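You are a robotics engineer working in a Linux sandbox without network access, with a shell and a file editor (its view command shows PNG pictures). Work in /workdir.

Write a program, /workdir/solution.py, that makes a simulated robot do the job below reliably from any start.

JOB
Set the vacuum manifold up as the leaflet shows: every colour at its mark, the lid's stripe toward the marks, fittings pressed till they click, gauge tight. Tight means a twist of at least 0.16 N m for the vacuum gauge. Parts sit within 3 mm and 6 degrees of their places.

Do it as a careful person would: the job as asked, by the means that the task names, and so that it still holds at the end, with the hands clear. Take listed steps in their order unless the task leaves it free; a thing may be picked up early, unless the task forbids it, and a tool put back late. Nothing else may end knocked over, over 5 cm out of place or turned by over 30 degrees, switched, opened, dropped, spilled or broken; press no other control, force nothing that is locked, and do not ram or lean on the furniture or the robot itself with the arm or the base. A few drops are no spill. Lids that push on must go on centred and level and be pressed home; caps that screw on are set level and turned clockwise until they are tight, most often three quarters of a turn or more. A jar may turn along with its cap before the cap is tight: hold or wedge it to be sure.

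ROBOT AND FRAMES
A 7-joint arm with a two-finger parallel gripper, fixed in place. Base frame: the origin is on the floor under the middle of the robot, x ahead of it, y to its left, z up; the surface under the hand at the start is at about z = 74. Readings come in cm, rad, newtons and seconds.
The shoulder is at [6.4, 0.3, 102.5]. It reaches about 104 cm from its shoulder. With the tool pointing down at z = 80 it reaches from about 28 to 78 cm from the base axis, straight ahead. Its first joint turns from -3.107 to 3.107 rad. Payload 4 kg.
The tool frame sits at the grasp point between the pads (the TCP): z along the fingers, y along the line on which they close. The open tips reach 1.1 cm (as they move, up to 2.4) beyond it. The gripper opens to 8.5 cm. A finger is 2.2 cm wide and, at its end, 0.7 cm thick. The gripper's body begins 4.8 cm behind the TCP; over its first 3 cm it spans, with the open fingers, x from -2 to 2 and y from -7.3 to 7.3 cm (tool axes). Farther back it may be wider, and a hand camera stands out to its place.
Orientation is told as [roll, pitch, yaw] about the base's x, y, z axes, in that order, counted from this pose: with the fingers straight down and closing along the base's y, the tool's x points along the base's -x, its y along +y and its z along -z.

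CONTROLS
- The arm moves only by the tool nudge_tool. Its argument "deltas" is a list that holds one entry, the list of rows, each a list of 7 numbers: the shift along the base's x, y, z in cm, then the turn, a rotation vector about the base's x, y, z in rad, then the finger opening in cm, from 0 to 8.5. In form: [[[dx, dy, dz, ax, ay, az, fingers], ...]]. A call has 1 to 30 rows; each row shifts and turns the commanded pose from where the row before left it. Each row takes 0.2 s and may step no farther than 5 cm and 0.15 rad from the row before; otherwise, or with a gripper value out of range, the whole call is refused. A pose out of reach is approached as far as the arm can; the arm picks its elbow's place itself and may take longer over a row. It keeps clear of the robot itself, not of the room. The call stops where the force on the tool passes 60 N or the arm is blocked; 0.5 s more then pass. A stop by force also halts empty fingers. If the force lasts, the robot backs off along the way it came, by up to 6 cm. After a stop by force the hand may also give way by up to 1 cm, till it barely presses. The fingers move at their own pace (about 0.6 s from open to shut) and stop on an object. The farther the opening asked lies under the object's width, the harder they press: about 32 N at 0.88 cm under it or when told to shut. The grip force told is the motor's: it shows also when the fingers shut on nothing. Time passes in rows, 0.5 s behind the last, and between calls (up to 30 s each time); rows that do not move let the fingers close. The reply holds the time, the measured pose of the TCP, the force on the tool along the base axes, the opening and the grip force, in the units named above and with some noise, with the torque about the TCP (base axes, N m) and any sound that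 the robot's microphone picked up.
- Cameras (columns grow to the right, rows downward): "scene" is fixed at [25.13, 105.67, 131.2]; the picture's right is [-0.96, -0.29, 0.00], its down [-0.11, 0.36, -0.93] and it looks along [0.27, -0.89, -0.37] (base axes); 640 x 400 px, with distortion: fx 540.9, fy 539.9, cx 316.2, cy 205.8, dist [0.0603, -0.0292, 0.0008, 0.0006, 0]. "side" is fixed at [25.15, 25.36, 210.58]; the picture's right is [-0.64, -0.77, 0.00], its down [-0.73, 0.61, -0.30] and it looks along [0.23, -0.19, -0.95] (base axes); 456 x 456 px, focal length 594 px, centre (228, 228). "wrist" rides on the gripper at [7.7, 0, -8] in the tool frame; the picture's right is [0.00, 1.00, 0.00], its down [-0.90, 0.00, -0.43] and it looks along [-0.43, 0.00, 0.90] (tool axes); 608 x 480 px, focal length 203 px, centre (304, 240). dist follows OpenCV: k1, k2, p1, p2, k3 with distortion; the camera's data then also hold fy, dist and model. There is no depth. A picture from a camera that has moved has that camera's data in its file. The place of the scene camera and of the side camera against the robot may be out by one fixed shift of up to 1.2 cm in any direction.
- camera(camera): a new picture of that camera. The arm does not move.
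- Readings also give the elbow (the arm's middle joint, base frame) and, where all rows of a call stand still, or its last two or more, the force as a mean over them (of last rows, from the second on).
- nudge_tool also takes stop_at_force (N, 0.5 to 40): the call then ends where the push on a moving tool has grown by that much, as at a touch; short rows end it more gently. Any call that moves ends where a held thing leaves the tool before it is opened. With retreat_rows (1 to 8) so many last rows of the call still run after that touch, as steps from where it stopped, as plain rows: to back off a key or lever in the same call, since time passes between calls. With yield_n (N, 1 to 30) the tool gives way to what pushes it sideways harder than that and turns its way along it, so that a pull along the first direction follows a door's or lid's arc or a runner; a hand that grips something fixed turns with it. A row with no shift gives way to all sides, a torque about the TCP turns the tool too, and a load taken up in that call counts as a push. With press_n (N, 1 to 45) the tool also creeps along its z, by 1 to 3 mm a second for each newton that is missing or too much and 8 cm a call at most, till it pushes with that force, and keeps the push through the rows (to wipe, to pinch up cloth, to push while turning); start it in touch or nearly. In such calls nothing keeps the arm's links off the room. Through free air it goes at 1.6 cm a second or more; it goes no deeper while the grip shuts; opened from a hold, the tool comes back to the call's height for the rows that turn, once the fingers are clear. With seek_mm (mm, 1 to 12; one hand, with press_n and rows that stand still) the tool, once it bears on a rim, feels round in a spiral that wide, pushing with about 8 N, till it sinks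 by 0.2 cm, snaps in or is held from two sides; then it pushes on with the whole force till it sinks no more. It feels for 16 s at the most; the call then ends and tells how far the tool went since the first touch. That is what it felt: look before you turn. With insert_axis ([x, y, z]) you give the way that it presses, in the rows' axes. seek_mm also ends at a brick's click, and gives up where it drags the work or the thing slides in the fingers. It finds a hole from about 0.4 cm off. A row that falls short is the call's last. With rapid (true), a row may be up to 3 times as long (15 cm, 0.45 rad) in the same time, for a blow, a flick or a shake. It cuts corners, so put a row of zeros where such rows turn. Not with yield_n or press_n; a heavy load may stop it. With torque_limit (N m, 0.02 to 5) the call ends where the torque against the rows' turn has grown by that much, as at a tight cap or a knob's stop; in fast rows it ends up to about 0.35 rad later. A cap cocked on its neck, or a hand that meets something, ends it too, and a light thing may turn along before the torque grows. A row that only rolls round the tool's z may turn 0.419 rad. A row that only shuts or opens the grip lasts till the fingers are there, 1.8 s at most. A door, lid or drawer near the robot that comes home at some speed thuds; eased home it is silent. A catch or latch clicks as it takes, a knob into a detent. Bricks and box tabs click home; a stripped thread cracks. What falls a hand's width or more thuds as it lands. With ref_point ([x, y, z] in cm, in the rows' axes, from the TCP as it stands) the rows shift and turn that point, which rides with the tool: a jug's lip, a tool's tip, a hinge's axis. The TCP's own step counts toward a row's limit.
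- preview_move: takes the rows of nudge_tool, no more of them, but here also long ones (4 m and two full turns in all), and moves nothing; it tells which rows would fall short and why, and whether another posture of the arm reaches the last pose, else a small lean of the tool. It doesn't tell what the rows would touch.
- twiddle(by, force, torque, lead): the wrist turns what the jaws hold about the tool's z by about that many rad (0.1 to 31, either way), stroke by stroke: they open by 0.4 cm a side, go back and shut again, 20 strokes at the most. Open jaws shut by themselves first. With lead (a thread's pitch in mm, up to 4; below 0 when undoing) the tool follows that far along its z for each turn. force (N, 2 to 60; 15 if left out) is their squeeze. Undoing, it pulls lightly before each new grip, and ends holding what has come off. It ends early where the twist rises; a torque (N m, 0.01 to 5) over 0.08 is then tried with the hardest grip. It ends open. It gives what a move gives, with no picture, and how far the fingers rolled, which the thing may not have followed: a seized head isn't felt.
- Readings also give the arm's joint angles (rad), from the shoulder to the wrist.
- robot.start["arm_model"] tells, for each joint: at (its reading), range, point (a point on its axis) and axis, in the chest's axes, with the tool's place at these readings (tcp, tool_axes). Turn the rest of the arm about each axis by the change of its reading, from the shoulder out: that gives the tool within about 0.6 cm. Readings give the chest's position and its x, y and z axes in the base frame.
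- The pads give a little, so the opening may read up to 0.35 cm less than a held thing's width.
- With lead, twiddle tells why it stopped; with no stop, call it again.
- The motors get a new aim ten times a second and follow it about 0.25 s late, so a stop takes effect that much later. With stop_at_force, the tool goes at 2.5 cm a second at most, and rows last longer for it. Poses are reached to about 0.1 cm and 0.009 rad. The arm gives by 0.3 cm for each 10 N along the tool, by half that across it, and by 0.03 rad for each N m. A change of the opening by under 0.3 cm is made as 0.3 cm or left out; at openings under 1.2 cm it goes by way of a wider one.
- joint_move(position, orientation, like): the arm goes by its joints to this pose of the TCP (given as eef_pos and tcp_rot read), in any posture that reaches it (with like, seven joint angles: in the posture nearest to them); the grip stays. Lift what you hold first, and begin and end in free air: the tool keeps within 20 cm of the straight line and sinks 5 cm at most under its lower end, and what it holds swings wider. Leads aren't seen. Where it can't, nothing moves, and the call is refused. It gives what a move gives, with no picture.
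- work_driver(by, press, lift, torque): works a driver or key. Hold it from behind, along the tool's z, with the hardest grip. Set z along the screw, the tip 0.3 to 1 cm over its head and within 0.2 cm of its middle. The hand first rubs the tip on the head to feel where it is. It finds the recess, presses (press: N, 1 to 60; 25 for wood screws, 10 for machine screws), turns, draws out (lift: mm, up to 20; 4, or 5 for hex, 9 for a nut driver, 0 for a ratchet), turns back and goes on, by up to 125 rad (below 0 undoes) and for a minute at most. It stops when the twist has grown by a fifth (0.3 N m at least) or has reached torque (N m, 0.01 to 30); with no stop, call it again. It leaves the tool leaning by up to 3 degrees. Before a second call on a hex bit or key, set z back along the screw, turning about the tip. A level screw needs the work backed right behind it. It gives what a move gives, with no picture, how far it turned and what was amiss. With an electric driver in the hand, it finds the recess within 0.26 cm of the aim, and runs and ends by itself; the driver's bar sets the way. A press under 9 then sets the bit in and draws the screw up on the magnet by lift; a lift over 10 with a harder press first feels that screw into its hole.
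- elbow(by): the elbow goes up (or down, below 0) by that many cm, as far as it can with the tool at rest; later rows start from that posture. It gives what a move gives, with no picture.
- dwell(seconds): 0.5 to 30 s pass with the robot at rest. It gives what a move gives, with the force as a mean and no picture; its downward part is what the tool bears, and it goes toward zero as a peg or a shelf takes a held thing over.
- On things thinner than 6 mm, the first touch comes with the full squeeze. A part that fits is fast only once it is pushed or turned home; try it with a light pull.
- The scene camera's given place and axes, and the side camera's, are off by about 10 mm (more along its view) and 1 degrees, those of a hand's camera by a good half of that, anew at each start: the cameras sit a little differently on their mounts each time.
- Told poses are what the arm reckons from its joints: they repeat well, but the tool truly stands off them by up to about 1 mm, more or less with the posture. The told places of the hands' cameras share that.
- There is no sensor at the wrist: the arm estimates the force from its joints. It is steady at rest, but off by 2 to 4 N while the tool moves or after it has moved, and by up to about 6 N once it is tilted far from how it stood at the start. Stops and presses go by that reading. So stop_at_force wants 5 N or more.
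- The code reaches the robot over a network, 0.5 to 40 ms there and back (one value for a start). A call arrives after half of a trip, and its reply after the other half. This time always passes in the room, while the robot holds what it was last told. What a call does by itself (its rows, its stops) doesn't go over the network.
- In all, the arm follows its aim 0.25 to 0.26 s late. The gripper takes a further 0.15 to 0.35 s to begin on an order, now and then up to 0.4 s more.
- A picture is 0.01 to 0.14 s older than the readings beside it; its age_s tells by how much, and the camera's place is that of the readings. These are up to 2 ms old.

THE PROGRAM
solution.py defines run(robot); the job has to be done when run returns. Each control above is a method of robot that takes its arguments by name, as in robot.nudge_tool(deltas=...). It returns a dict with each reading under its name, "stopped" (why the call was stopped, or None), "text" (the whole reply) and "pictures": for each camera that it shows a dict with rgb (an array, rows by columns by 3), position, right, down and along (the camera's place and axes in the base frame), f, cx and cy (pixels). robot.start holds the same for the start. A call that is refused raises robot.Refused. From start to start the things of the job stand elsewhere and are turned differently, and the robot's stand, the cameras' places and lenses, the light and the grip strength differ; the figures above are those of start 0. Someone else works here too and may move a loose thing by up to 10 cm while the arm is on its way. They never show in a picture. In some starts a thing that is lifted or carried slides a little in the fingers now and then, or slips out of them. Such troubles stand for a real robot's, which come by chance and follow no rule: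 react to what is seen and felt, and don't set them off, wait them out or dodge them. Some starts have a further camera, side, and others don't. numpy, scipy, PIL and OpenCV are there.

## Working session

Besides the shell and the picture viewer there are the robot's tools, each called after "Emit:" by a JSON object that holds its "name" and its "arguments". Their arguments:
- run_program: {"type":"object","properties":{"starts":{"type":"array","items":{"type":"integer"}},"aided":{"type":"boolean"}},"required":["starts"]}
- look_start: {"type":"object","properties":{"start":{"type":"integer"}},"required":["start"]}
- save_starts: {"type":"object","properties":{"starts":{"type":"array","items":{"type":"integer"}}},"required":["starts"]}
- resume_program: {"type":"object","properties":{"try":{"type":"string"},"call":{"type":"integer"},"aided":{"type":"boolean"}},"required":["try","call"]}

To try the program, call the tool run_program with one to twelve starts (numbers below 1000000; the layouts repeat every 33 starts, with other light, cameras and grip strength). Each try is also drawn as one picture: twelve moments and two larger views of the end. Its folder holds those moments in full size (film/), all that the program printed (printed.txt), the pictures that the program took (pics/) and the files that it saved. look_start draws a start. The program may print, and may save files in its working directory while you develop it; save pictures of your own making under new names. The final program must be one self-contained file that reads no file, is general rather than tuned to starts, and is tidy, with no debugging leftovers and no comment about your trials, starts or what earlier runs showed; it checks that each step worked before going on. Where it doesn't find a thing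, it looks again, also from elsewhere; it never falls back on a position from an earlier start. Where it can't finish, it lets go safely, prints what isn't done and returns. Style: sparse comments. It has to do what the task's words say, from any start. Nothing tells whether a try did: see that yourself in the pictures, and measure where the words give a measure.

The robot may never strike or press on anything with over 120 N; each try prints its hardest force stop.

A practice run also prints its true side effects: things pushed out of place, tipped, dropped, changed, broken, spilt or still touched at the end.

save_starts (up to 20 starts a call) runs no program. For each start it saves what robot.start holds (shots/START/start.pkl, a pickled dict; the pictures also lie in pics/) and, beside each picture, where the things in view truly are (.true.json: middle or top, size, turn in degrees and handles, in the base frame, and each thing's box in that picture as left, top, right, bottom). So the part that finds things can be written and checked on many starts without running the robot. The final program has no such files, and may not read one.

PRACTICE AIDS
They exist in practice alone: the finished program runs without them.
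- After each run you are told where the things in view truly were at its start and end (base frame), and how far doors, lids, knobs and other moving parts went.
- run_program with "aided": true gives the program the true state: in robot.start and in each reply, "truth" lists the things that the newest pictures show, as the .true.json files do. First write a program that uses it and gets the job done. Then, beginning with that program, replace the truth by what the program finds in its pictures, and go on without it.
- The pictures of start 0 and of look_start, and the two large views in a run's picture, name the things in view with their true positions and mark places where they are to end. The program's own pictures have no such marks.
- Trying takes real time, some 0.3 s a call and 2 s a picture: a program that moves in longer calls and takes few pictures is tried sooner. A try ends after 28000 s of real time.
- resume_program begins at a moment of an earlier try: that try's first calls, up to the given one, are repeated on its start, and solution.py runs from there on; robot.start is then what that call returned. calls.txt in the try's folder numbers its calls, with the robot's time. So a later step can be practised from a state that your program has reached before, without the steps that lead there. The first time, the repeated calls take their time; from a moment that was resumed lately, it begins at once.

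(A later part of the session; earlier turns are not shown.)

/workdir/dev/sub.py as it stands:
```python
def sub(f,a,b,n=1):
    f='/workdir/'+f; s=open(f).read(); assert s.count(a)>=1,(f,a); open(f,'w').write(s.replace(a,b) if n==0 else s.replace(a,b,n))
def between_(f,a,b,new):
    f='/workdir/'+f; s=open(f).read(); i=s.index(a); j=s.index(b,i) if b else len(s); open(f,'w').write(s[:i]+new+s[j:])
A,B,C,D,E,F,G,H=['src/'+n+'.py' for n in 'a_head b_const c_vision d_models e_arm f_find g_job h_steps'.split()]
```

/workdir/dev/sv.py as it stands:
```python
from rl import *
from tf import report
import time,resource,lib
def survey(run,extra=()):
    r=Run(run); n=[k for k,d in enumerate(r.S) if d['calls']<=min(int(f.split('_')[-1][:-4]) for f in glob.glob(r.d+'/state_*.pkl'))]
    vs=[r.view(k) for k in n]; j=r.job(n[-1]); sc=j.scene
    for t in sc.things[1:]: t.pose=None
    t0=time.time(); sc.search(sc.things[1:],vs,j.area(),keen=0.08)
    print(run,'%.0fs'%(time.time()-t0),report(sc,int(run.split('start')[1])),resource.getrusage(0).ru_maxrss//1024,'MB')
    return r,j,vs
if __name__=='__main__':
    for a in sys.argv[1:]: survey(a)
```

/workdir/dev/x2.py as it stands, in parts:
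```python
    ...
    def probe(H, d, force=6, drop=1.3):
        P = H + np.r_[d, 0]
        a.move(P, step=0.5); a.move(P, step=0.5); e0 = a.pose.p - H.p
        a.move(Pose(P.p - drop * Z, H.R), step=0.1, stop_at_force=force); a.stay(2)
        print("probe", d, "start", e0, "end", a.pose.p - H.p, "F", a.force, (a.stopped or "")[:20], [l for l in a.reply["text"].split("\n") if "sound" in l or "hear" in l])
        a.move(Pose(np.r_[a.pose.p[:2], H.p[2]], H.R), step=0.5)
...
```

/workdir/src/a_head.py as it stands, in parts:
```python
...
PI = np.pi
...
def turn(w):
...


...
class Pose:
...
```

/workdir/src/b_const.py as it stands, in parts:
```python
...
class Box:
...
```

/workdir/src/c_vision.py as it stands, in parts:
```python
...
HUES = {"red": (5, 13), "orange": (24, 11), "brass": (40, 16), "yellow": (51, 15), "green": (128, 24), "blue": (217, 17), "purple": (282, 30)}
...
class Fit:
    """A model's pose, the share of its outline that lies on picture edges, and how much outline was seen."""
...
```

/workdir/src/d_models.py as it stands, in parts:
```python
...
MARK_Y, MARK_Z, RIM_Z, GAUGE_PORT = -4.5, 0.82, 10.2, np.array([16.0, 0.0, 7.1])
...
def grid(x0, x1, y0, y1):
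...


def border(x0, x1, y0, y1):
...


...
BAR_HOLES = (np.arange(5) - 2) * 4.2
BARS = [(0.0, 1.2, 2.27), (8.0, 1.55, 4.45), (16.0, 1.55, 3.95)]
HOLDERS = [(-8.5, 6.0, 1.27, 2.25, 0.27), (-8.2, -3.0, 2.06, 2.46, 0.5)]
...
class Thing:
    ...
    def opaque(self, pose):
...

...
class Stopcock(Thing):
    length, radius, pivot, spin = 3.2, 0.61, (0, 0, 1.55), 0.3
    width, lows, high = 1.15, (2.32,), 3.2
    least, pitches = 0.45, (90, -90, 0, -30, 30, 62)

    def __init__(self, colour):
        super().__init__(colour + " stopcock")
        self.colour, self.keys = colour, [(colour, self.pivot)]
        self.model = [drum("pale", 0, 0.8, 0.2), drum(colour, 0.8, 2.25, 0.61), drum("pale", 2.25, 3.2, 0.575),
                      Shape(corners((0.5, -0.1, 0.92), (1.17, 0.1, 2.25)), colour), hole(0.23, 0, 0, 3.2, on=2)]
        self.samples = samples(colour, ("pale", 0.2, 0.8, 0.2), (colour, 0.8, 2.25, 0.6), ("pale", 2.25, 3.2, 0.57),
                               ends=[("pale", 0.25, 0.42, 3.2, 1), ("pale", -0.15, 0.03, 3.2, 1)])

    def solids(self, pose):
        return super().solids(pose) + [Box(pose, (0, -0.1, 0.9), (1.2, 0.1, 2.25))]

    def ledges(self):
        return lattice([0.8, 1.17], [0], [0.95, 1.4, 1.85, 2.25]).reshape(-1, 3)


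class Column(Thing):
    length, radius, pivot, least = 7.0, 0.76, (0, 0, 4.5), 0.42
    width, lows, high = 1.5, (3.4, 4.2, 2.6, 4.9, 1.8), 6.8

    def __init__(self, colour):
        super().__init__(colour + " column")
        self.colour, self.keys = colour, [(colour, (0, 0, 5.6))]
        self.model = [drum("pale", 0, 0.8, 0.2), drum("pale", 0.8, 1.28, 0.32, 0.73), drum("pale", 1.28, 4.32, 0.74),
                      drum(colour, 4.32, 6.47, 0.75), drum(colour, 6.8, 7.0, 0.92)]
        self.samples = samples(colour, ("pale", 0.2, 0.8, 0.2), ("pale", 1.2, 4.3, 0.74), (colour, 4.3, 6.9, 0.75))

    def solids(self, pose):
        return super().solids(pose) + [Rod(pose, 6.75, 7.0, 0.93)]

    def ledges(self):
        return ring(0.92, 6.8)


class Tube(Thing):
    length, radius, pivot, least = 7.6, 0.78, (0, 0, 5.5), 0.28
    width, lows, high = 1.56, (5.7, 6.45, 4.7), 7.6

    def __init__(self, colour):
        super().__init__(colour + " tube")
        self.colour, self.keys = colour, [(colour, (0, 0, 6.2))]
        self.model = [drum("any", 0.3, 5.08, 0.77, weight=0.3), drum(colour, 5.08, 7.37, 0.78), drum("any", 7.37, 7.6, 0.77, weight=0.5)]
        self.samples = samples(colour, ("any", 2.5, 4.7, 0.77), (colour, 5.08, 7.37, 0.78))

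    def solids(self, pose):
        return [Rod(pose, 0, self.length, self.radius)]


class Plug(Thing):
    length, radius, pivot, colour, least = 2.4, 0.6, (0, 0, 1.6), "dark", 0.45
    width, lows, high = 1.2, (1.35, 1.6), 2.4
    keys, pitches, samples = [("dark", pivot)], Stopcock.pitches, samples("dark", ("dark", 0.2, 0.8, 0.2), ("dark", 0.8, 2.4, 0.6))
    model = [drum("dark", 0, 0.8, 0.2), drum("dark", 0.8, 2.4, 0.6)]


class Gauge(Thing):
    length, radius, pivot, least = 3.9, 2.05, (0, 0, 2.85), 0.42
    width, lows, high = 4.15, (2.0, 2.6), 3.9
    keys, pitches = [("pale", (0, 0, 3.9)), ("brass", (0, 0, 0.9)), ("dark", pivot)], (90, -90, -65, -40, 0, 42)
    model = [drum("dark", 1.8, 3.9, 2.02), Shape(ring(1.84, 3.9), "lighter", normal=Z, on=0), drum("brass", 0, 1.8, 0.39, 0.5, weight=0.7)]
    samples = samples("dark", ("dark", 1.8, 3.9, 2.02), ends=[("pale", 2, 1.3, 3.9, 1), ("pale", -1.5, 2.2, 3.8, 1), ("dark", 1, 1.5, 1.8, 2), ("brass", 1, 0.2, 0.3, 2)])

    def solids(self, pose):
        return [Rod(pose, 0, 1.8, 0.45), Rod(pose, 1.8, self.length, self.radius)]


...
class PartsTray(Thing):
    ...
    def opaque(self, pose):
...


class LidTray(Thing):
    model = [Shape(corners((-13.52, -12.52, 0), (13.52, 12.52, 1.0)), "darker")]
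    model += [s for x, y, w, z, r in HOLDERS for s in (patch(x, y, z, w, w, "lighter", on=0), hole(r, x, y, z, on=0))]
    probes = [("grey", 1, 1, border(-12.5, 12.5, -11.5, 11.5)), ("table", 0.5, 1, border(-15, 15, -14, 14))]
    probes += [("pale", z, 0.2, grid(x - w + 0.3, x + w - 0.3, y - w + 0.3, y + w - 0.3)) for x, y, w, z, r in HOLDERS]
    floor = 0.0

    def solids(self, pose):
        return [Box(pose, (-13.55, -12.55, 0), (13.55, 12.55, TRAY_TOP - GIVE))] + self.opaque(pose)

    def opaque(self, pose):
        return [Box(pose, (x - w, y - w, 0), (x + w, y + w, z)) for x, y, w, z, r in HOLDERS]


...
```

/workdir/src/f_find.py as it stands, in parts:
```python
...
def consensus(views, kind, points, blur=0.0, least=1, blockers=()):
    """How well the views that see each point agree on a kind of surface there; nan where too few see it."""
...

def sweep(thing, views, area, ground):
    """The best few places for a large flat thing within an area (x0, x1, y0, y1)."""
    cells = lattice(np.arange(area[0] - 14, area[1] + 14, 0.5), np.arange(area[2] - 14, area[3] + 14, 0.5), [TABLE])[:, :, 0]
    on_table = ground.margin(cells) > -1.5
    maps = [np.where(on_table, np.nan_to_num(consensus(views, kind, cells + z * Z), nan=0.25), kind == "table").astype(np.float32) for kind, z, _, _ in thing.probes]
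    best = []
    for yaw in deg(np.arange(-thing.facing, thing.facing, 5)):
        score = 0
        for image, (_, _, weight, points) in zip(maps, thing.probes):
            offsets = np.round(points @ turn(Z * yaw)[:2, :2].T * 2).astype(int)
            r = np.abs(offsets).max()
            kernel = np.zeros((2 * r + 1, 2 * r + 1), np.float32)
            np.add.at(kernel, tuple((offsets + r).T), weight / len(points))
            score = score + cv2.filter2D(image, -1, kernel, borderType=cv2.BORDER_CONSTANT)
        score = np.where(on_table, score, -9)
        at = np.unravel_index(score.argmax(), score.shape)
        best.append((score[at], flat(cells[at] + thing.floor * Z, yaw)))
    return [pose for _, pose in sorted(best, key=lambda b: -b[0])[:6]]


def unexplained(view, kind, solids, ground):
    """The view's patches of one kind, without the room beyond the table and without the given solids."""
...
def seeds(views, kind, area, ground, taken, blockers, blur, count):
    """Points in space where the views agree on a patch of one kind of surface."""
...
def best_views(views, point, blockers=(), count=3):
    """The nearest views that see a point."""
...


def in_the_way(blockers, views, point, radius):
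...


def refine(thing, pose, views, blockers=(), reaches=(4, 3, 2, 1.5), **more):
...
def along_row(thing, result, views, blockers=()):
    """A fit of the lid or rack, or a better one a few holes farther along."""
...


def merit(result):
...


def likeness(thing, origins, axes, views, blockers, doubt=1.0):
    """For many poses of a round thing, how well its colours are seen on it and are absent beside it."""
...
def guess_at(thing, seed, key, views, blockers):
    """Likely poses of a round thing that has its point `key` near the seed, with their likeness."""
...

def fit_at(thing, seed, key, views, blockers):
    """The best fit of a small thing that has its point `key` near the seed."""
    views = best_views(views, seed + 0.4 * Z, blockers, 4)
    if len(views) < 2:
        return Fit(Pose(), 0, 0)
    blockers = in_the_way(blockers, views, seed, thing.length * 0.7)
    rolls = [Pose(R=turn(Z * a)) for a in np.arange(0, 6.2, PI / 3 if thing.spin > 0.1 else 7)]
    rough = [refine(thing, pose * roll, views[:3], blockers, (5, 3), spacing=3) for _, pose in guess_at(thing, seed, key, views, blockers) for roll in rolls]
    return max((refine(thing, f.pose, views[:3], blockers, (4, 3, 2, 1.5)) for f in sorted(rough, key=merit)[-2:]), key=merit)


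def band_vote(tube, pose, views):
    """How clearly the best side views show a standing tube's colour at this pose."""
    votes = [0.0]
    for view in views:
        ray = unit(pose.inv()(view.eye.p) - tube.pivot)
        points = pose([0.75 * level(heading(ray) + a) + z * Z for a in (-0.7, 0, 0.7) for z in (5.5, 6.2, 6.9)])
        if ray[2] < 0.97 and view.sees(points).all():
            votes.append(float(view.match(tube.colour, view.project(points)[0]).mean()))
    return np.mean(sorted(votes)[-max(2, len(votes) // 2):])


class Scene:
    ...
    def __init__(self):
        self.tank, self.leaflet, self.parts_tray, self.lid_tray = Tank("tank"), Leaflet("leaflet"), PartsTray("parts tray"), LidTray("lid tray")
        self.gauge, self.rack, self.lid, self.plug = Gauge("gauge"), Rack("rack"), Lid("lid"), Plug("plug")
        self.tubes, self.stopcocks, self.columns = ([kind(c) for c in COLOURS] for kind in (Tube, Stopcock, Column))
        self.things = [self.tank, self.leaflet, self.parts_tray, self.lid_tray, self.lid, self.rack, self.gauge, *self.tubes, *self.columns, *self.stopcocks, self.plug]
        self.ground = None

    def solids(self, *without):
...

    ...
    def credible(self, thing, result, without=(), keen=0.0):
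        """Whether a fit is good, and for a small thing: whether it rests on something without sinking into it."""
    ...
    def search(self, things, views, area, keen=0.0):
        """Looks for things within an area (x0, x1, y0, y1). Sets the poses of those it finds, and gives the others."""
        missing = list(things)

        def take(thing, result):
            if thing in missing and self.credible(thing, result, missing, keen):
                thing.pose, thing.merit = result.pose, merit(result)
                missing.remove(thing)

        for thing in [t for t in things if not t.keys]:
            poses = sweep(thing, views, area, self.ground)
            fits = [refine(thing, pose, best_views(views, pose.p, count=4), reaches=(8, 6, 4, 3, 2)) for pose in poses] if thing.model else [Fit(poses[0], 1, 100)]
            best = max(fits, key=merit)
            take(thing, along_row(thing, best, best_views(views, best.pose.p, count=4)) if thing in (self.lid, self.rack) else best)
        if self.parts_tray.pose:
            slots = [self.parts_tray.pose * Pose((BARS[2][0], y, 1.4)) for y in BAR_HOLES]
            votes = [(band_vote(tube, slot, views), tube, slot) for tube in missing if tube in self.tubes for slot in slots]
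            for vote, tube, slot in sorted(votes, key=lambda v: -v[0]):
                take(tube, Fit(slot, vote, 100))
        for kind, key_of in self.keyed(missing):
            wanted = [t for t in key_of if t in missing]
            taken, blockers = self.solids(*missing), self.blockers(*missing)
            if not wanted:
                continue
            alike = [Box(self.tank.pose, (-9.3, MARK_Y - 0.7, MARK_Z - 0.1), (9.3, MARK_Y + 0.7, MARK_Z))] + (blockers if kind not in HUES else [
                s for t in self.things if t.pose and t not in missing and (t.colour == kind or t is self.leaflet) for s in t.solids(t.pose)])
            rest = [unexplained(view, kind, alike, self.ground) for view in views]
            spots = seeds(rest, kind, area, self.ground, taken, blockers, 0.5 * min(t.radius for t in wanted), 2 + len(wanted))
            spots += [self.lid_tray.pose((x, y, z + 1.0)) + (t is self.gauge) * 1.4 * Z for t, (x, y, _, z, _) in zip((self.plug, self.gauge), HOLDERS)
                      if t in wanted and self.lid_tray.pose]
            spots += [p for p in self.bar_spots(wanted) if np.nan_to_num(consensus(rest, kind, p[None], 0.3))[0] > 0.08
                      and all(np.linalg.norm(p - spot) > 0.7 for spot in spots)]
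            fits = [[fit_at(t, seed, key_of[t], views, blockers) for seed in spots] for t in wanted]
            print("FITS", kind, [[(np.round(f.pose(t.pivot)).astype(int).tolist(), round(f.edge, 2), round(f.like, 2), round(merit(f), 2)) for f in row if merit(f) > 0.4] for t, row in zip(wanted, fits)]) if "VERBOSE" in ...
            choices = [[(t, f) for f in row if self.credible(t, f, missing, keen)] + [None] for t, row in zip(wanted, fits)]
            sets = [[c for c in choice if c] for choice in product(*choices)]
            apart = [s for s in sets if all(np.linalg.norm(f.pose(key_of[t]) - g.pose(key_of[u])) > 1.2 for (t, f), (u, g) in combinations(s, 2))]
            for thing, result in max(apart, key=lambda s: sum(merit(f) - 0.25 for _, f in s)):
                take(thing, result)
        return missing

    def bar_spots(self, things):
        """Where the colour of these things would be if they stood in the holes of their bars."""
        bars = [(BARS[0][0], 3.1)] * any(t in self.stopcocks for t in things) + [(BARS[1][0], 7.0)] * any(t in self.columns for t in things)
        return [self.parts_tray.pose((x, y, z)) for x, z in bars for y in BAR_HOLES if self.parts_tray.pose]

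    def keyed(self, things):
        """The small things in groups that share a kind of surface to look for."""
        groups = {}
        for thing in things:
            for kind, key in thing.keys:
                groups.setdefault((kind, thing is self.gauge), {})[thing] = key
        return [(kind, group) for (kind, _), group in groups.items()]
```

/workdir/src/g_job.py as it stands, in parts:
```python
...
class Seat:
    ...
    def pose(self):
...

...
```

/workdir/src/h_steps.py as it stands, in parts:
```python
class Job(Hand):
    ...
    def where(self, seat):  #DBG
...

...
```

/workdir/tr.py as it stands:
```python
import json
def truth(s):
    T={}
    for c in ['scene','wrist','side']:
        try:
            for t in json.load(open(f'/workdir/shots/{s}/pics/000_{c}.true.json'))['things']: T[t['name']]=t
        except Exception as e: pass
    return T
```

View /workdir/v/a.png

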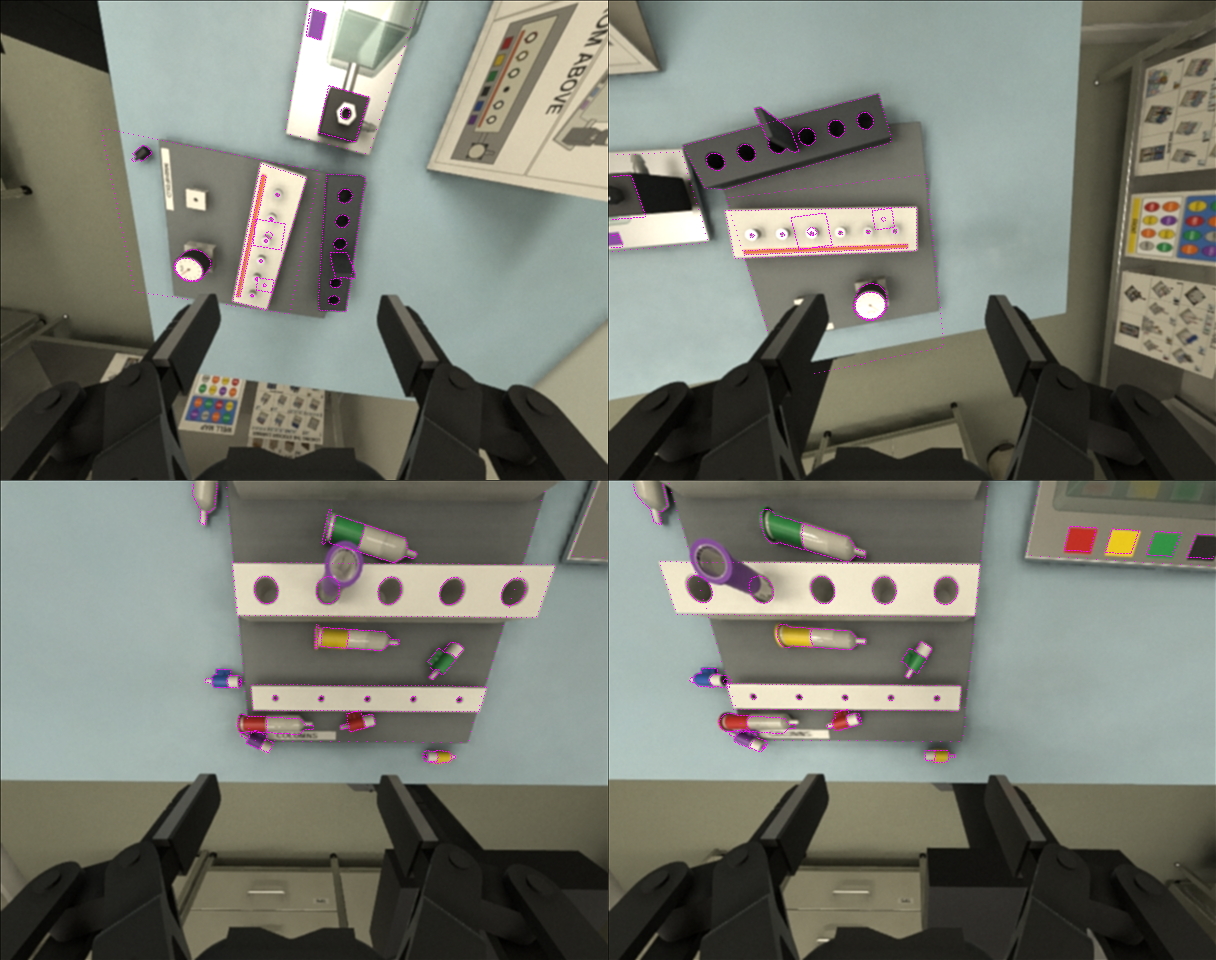

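```bash
cd /workdir/dev; cat > /tmp/e11.py <<'E'
from sub import *
between_(F,"def fit_at(","def band_vote(",'''def fit_at(thing, seed, key, views, blockers, poses=None):
    """The best fit of a small thing that has its point `key` near the seed."""
    views = best_views(views, seed + 0.4 * Z, blockers, 4)
    if len(views) < 2:
        return Fit(Pose(), 0, 0)
    blockers = in_the_way(blockers, views, seed, thing.length * 0.7)
    poses = poses or [pose for _, pose in guess_at(thing, seed, key, views, blockers)]
    rolls = [Pose(R=turn(Z * a)) for a in np.arange(0, 6.2, PI / 3 if thing.spin > 0.1 else 7)]
    rough = [refine(thing, pose * roll, views[:3], blockers, (5, 3), spacing=3) for pose in poses for roll in rolls]
    return max((refine(thing, f.pose, views[:3], blockers, (4, 3, 2, 1.5)) for f in sorted(rough, key=merit)[-2:]), key=merit)


''')
sub(F,"def sweep(thing, views, area, ground):","def sweep(thing, views, area, ground, blockers=()):")
sub(F,'''    maps = [np.where(on_table, np.nan_to_num(consensus(views, kind, cells + z * Z), nan=0.25), kind == "table").astype(np.float32) for kind, z, _, _ in thing.probes]
''','''    maps = {(kind, z): np.where(on_table, np.nan_to_num(consensus(views, kind, cells + z * Z, blockers=blockers), nan=0.25), kind == "table").astype(np.float32)
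            for kind, z in {probe[:2] for probe in thing.probes}}
''')
sub(F,"for image, (_, _, weight, points) in zip(maps, thing.probes):","for kind, z, weight, points in thing.probes:")
sub(F,"cv2.filter2D(image, -1,","cv2.filter2D(maps[kind, z], -1,")
between_(F,"        for thing in [t for t in things if not t.keys]:","    def keyed(",'''        for thing in [t for t in things if not t.keys]:
            covers = [s for t in (self.lid, self.rack) if t.pose and t not in missing and thing is self.lid_tray for s in t.opaque(t.pose)]
            poses = sweep(thing, views, area, self.ground, covers)
            fits = [refine(thing, pose, best_views(views, pose.p, count=4), covers, (8, 6, 4, 3, 2)) for pose in poses] if thing.model else [Fit(poses[0], 1, 100)]
            best = max(fits, key=merit)
            take(thing, along_row(thing, best, best_views(views, best.pose.p, count=4)) if thing in (self.lid, self.rack) else best)
        votes = [(band_vote(tube, slot, views), tube, slot) for tube in missing if tube in self.tubes for slot in self.slots(tube)]
        for vote, tube, slot in sorted(votes, key=lambda v: -v[0]):
            take(tube, Fit(slot, vote, 100))
        for kind, key_of in self.keyed(missing):
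            wanted = [t for t in key_of if t in missing]
            taken, blockers = self.solids(*missing), self.blockers(*missing)
            if not wanted:
                continue
            alike = [Box(self.tank.pose, (-9.3, MARK_Y - 0.7, MARK_Z - 0.1), (9.3, MARK_Y + 0.7, MARK_Z))] + (blockers if kind not in HUES else [
                s for t in self.things if t.pose and t not in missing and (t.colour == kind or t is self.leaflet) for s in t.solids(t.pose)])
            rest = [unexplained(view, kind, alike, self.ground) for view in views]
            spots = seeds(rest, kind, area, self.ground, taken, blockers, 0.5 * min(t.radius for t in wanted), 2 + len(wanted))
            fits = [[fit_at(t, seed, key_of[t], views, blockers) for seed in spots] +
                    [fit_at(t, slot(t.pivot), t.pivot, views, blockers, [slot]) for slot in self.slots(t)
                     if likeness(t, slot.p[None], slot.R[None, :, 2], best_views(views, slot(t.pivot), blockers), blockers, 0.05)[0] > 0.62] for t in wanted]
            print("FITS", kind, [[(np.round(f.pose(t.pivot)).astype(int).tolist(), "%.2f %.2f %.2f" % (f.edge, f.like, merit(f))) for f in row if merit(f) > 0.3] for t, row in zip(wanted, fits)]) if "VERBOSE" in globals() else 0  #DBG
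            choices = [[(t, f) for f in row if self.credible(t, f, missing, keen)] + [None] for t, row in zip(wanted, fits)]
            sets = [[c for c in choice if c] for choice in product(*choices)]
            apart = [s for s in sets if all(np.linalg.norm(f.pose(key_of[t]) - g.pose(key_of[u])) > 1.2 for (t, f), (u, g) in combinations(s, 2))]
            for thing, result in max(apart, key=lambda s: sum(merit(f) - 0.25 for _, f in s)):
                take(thing, result)
        return missing

    def slots(self, thing):
        """The poses in which a small thing can stand in the holes of its tray."""
        tray = self.lid_tray if thing in (self.plug, self.gauge) else self.parts_tray
        return [tray.pose * Pose(point) for point in thing.slots if tray.pose]

''')
sub(F,"self.things = [self.tank, self.leaflet, self.parts_tray, self.lid_tray, self.lid, self.rack,","self.things = [self.tank, self.leaflet, self.parts_tray, self.lid, self.rack, self.lid_tray,")
sub(D,"    least, pitches = 0.45, (90, -90, 0, -30, 30, 62)\n","    least, pitches = 0.45, (90, -90, 0, -30, 30, 62)\n    slots = [(BARS[0][0], y, 1.5) for y in BAR_HOLES]\n")
sub(D,"    width, lows, high = 1.5, (3.4, 4.2, 2.6, 4.9, 1.8), 6.8\n","    width, lows, high = 1.5, (3.4, 4.2, 2.6, 4.9, 1.8), 6.8\n    slots = [(BARS[1][0], y, 1.4) for y in BAR_HOLES]\n")
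sub(D,"(5.7, 6.45, 4.7), 7.6\n","(5.7, 6.45, 4.7), 7.6\n    slots = [(BARS[2][0], y, 1.4) for y in BAR_HOLES]\n")
sub(D,"    width, lows, high = 1.2, (1.35, 1.6), 2.4\n","    width, lows, high = 1.2, (1.35, 1.6), 2.4\n    slots = [(*HOLDERS[0][:2], 1.45)]\n")
sub(D,"    width, lows, high = 4.15, (2.0, 2.6), 3.9\n","    width, lows, high = 4.15, (2.0, 2.6), 3.9\n    slots = [(*HOLDERS[1][:2], 1.3)]\n")
sub(D,"(colour, 4.3, 6.9, 0.75))","(colour, 4.3, 6.9, 0.75),\n                               ends=[(colour, 0.5, 0.8, 7.0, 1)])")
sub(D,'''("table", 0.5, 1, border(-15, 15, -14, 14))]''','''("table", 0.5, 1, border(-15, 15, -14, 14)),
              ("table", 0.5, -3, grid(-13, 13, -12, 12))]''')
E
python3 - < /tmp/e11.py; (python3 sv.py 026_start9 026_start7 026_start4 026_start5 > /tmp/c1.txt 2>&1; python3 tf.py c 0 2 >> /tmp/c1.txt & python3 tf.py c 12 15 22 25 28 31 > /tmp/c2.txt; wait); cat /tmp/c1.txt /tmp/c2.txt | cut -c1-300
```

```text
026_start9 17s lidTra NONE | redCol 0.63 e0.48! | purCol NONE 311 MB
Traceback (most recent call last):
  File "/workdir/dev/sv.py", line 12, in <module>
    for a in sys.argv[1:]: survey(a)
                           ~~~~~~^^^
  File "/workdir/dev/sv.py", line 8, in survey
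    t0=time.time(); sc.search(sc.things[1:],vs,j.area(),keen=0.08)
                    ~~~~~~~~~^^^^^^^^^^^^^^^^^^^^^^^^^^^^^^^^^^^^^
  File "/workdir/src/f_find.py", line 312, in search
    if likeness(t, slot.p[None], slot.R[None, :, 2], best_views(views, slot(t.pivot), blockers), blockers, 0.05)[0] > 0.62] for t in wanted]
       ~~~~~~~~~~~~~~~~~~~~~~~~~~~~~~~~~~~~~~~~~~~~~~~~~~~~~~~~~~~~~~~~~~~~~~~~~~~~~~~~~~~~~~~~~~~~~~~~~~~~~~~~~^^^
TypeError: 'float' object is not subscriptable
0 22s 
2 23s redTub 1.00 e0.35! | yelTub 1.00 e0.35! | greTub 0.85 e0.34! | bluTub 0.50 e0.37! | purTub 1.00 e0.34! | redCol 0.79 e0.31! | yelCol 0.65 e0.33! | greCol 0.55 e0.40! | yelSto 0.69 e0.33! | plu NONE
12 29s gau NONE
15 19s lid 0.60 e0.36! | lidTra NONE | greSto NONETraceback (most recent call last):
  File "/workdir/dev/tf.py", line 31, in <module>
    ims+=[draw(V[-9],items,sc.parts_tray.pose([6,0,1]),(128,110),3),draw(V[-3],items,sc.lid_tray.pose([0,0,1]),(192,165),2)]
                                                                                     ~~~~~~~~~~~~~~~~^^^^^^^^^
TypeError: 'NoneType' object is not callable
```

```bash
cd /workdir; ls; wc -l src/* dev/*; cat dev/mk.sh; cat src/a_head.py src/b_const.py
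```

```text
__pycache__
dev
lg.sh
mont.py
pics
pr.sh
runs
shots
sm.sh
solution.py
src
start0
tr.py
v
vp.py
    86 src/a_head.py
   110 src/b_const.py
   270 src/c_vision.py
   317 src/d_models.py
   178 src/e_arm.py
   332 src/f_find.py
   406 src/g_job.py
   289 src/h_steps.py
    39 dev/base.py
    53 dev/cal0.py
    32 dev/cal1.py
    24 dev/ex1.py
    40 dev/ex2.py
    13 dev/ex3.py
    30 dev/g1.py
    46 dev/g2.py
    14 dev/g3.py
    40 dev/kin.py
    70 dev/lib.py
     4 dev/mk.sh
     0 dev/mount1.pkl
    13 dev/pl.py
    12 dev/r_rim.py
    32 dev/rl.py
     5 dev/sub.py
    12 dev/sv.py
     8 dev/t.py
    32 dev/tf.py
    41 dev/x1.py
    42 dev/x2.py
    34 dev/x3.py
    36 dev/x4.py
    26 dev/xb.py
    40 dev/z_dbg.py
    14 dev/z_run.py
  2740 total
#!/bin/bash
# mk.sh UPTO [resume state]
cd /workdir/dev; R=None; [ -n "$2" ] && R="'$(ls /workdir/runs/$2*/state_$3.pkl)'"
(cat ../src/[a-y]_*.py; echo "UPTO=$1; RESUME=$R"; cat z_dbg.py ${RUN:-z_run.py}) > /workdir/solution.py; python3 -m py_compile /workdir/solution.py
"""Sets up the vacuum manifold: gauge, rack, tubes, lid, stopcocks and plug, filter columns."""
from copy import copy
from functools import lru_cache, reduce
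from itertools import combinations, islice, product

import cv2
import numpy as np
from scipy.ndimage import maximum_filter
from scipy.optimize import least_squares
from scipy.spatial import ConvexHull
from scipy.spatial.transform import Rotation

PI = np.pi
X, Y, Z = np.eye(3)
DOWN = np.diag([-1.0, 1.0, -1.0])
deg = np.radians


def unit(v):
    v = np.asarray(v, float)
    return v / np.linalg.norm(v)


def turn(w):
    return cv2.Rodrigues(np.asarray(w, float))[0]


def rotvec(R):
    return Rotation.from_matrix(R).as_rotvec()


def wrap(a):
    return (a + PI) % (2 * PI) - PI


def heading(v):
    return np.arctan2(v[1], v[0])


def level(angle):
    return np.array([np.cos(angle), np.sin(angle), 0.0])


def between(a, b):
    return np.arccos(np.clip(unit(a) @ unit(b), -1, 1))


def align(a, b):
    """The shortest rotation that takes direction a to direction b."""
    c = np.cross(a, b)
    n = np.linalg.norm(c)
    return turn(c / n * between(a, b)) if n > 1e-9 else np.eye(3)


class Pose:
    def __init__(self, p=(0, 0, 0), R=np.eye(3)):
        self.p, self.R = np.array(p, float), np.array(R, float)

    def __call__(self, points):
        return np.asarray(points, float) @ self.R.T + self.p

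    def __mul__(self, other):
        return Pose(self(other.p), self.R @ other.R)

    def __add__(self, shift):
        return Pose(self.p + shift, self.R)

    def inv(self):
        return Pose(-self.p @ self.R, self.R.T)

    def moved(self, twist):
        """Shifted by twist[:3] and turned about its origin by twist[3:], both in the outer axes."""
        return Pose(self.p + twist[:3], turn(twist[3:]) @ self.R)

    def twist_to(self, other):
        return np.r_[other.p - self.p, rotvec(other.R @ self.R.T)]

    @property
    def yaw(self):
        return heading(self.R[:, 0])


def flat(p, yaw=0.0):
    return Pose(p, turn(Z * yaw))


# ---------------------------------------------------------------- the hand (tool frame, cm)

TABLE = 74.0
GIVE = 0.2  # floors count as this much lower, so that a finger may come nearer to them than to other things


def ring(radius, z, x=0.0, y=0.0, n=20):
    a = np.arange(n) * 2 * PI / n
    radius *= 1 + (PI / n) ** 2 / 3
    return np.c_[x + radius * np.cos(a), y + radius * np.sin(a), np.full(n, z)]


def corners(lo, hi):
    return np.unique([[x, y, z] for x in (lo[0], hi[0]) for y in (lo[1], hi[1]) for z in (lo[2], hi[2])], axis=0)


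def lattice(*axes):
    return np.stack(np.meshgrid(*axes, indexing="ij"), -1)


def finger_tip(opening):
    return np.sqrt(5.749 ** 2 - (opening / 2 - 0.57) ** 2) - 3.3


def finger_solids(opening):
    """Convex pieces that cover the fingers and the palm."""
    w, tip = opening / 2, finger_tip(opening)
    half = [corners((-1.1, w, tip - 3.75), (1.1, w + 0.7, tip)),
            corners((-0.75, w + 0.7, tip - 3.75), (0.75, w + 1.33, tip - 0.55)),
            np.r_[corners((-1.4, w + 0.2, tip - 4.9), (1.4, w + 1.6, tip - 3.6)), corners((-1.4, w + 2.0, tip - 5.7), (1.4, w + 3.1, tip - 4.5))],
            np.r_[corners((-1.95, w + 0.1, tip - 5.0), (1.95, w + 1.4, tip - 3.85)), corners((-1.95, 0.7, -8.3), (1.95, 1.9, -7.2))],
            np.r_[corners((-1.2, w + 1.9, tip - 5.7), (1.2, w + 3.2, tip - 4.5)), corners((-1.2, 3.0, -9.0), (1.2, w / 2 + 5.2, -7.0))]]
    palm = np.r_[corners((-1.9, -1.9, -4.8), (1.9, 1.9, -4.8)), corners((-3.2, -4.0, -9), (3.2, 4.0, -7.8))]
    return half + [solid * (1, -1, 1) for solid in half] + [palm]


WRIST_SOLIDS = [np.r_[ring(4.0, -8.5, n=12), ring(4.6, -15, n=12), ring(4.6, -35, n=12)],
                corners((6.0, -2.2, -11.5), (10.2, 2.2, -7.0)), corners((3, -1.5, -13), (9, 1.5, -10)),
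                corners((3, -4.8, -17.5), (8.3, 4.8, -13.7)), corners((-5.7, -2, -14.2), (-3, 2, -10.8))]


def skin(solid, spacing):
    """Points spread over the surface of a convex solid."""
    points = []
    for a, b, c in solid[ConvexHull(solid).simplices]:
        n = int(max(np.linalg.norm(b - a), np.linalg.norm(c - a), np.linalg.norm(c - b)) / spacing * 2) + 1
        i, j = np.nonzero(np.add.outer(np.arange(n + 1), np.arange(n + 1)) <= n)
        points.append(a + np.outer(i / n, b - a) + np.outer(j / n, c - a))
    points = np.concatenate([solid] + points)
    return np.r_[solid, points[np.unique(np.round(points / spacing), axis=0, return_index=True)[1]]]


@lru_cache(None)
def hand_points(opening):
    """Points on the finger ends, and points on the rest of the hand."""
    solids = finger_solids(opening)
    ends = [solids[k] for k in (0, 1, 5, 6)]
    rest = [solids[k] for k in (2, 3, 4, 7, 8, 9, 10)] + WRIST_SOLIDS
    return np.concatenate([skin(s, 0.4) for s in ends]), np.concatenate([skin(s, 1.0 if s[:, 2].min() > -12 else 1.8) for s in rest])


class Box:
    def __init__(self, pose, lo, hi):
        self.pose, self.half = pose * Pose(np.add(lo, hi) / 2), np.abs(np.subtract(hi, lo)) / 2
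        reach = np.abs(self.pose.R) @ self.half
        self.lo, self.hi = self.pose.p - reach, self.pose.p + reach

    def outside(self, local):
        return np.abs(local) - self.half

    def distance(self, points):
        d = self.outside((points - self.pose.p) @ self.pose.R)
        return np.sqrt(np.maximum(d, 0) ** 2 @ np.ones(d.shape[-1])) + np.minimum(reduce(np.maximum, d.T).T, 0)

    def hides(self, points, eye):
        o = (eye - self.pose.p) @ self.pose.R
        d = (points - eye) @ self.pose.R + 1e-9
        a, b = (-self.half - o) / d, (self.half - o) / d
        near, far = reduce(np.maximum, np.minimum(a, b).T).T, reduce(np.minimum, np.maximum(a, b).T).T
        return (near < far) & (near < 0.985) & (far > 0)


class Rod(Box):
    def __init__(self, pose, z0, z1, radius):
        super().__init__(pose, (-radius, -radius, z0), (radius, radius, z1))

    def outside(self, local):
        return np.stack([np.hypot(local[..., 0], local[..., 1]), np.abs(local[..., 2])], -1) - self.half[1:]


class Obstacles:
    def __init__(self, solids, floor=TABLE - GIVE):
        self.solids, self.floor = solids, floor
        self.lo, self.hi = (np.reshape([getattr(s, end) for s in solids], (-1, 3)) for end in ("lo", "hi"))

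    def gap(self, points, cap=1.5):
        """How far the points keep from the table and the solids, up to the cap."""
        gap = min(cap, points[:, 2].min() - self.floor)
        for k in np.nonzero(((self.lo < points.max(0) + cap) & (self.hi > points.min(0) - cap)).all(1))[0]:
            near = points[points[:, 2] < self.hi[k, 2] + cap]
            near = near[((near > self.lo[k] - cap) & (near < self.hi[k] + cap)).all(1)]
            if len(near):
                gap = min(gap, self.solids[k].distance(near).min())
        return gap

    def hand_gap(self, pose, opening, cap=1.5):
        ends, rest = hand_points(round(opening, 1))
        return min(self.gap(pose(ends), cap), self.gap(pose(rest), cap + 0.25) - 0.25)
```

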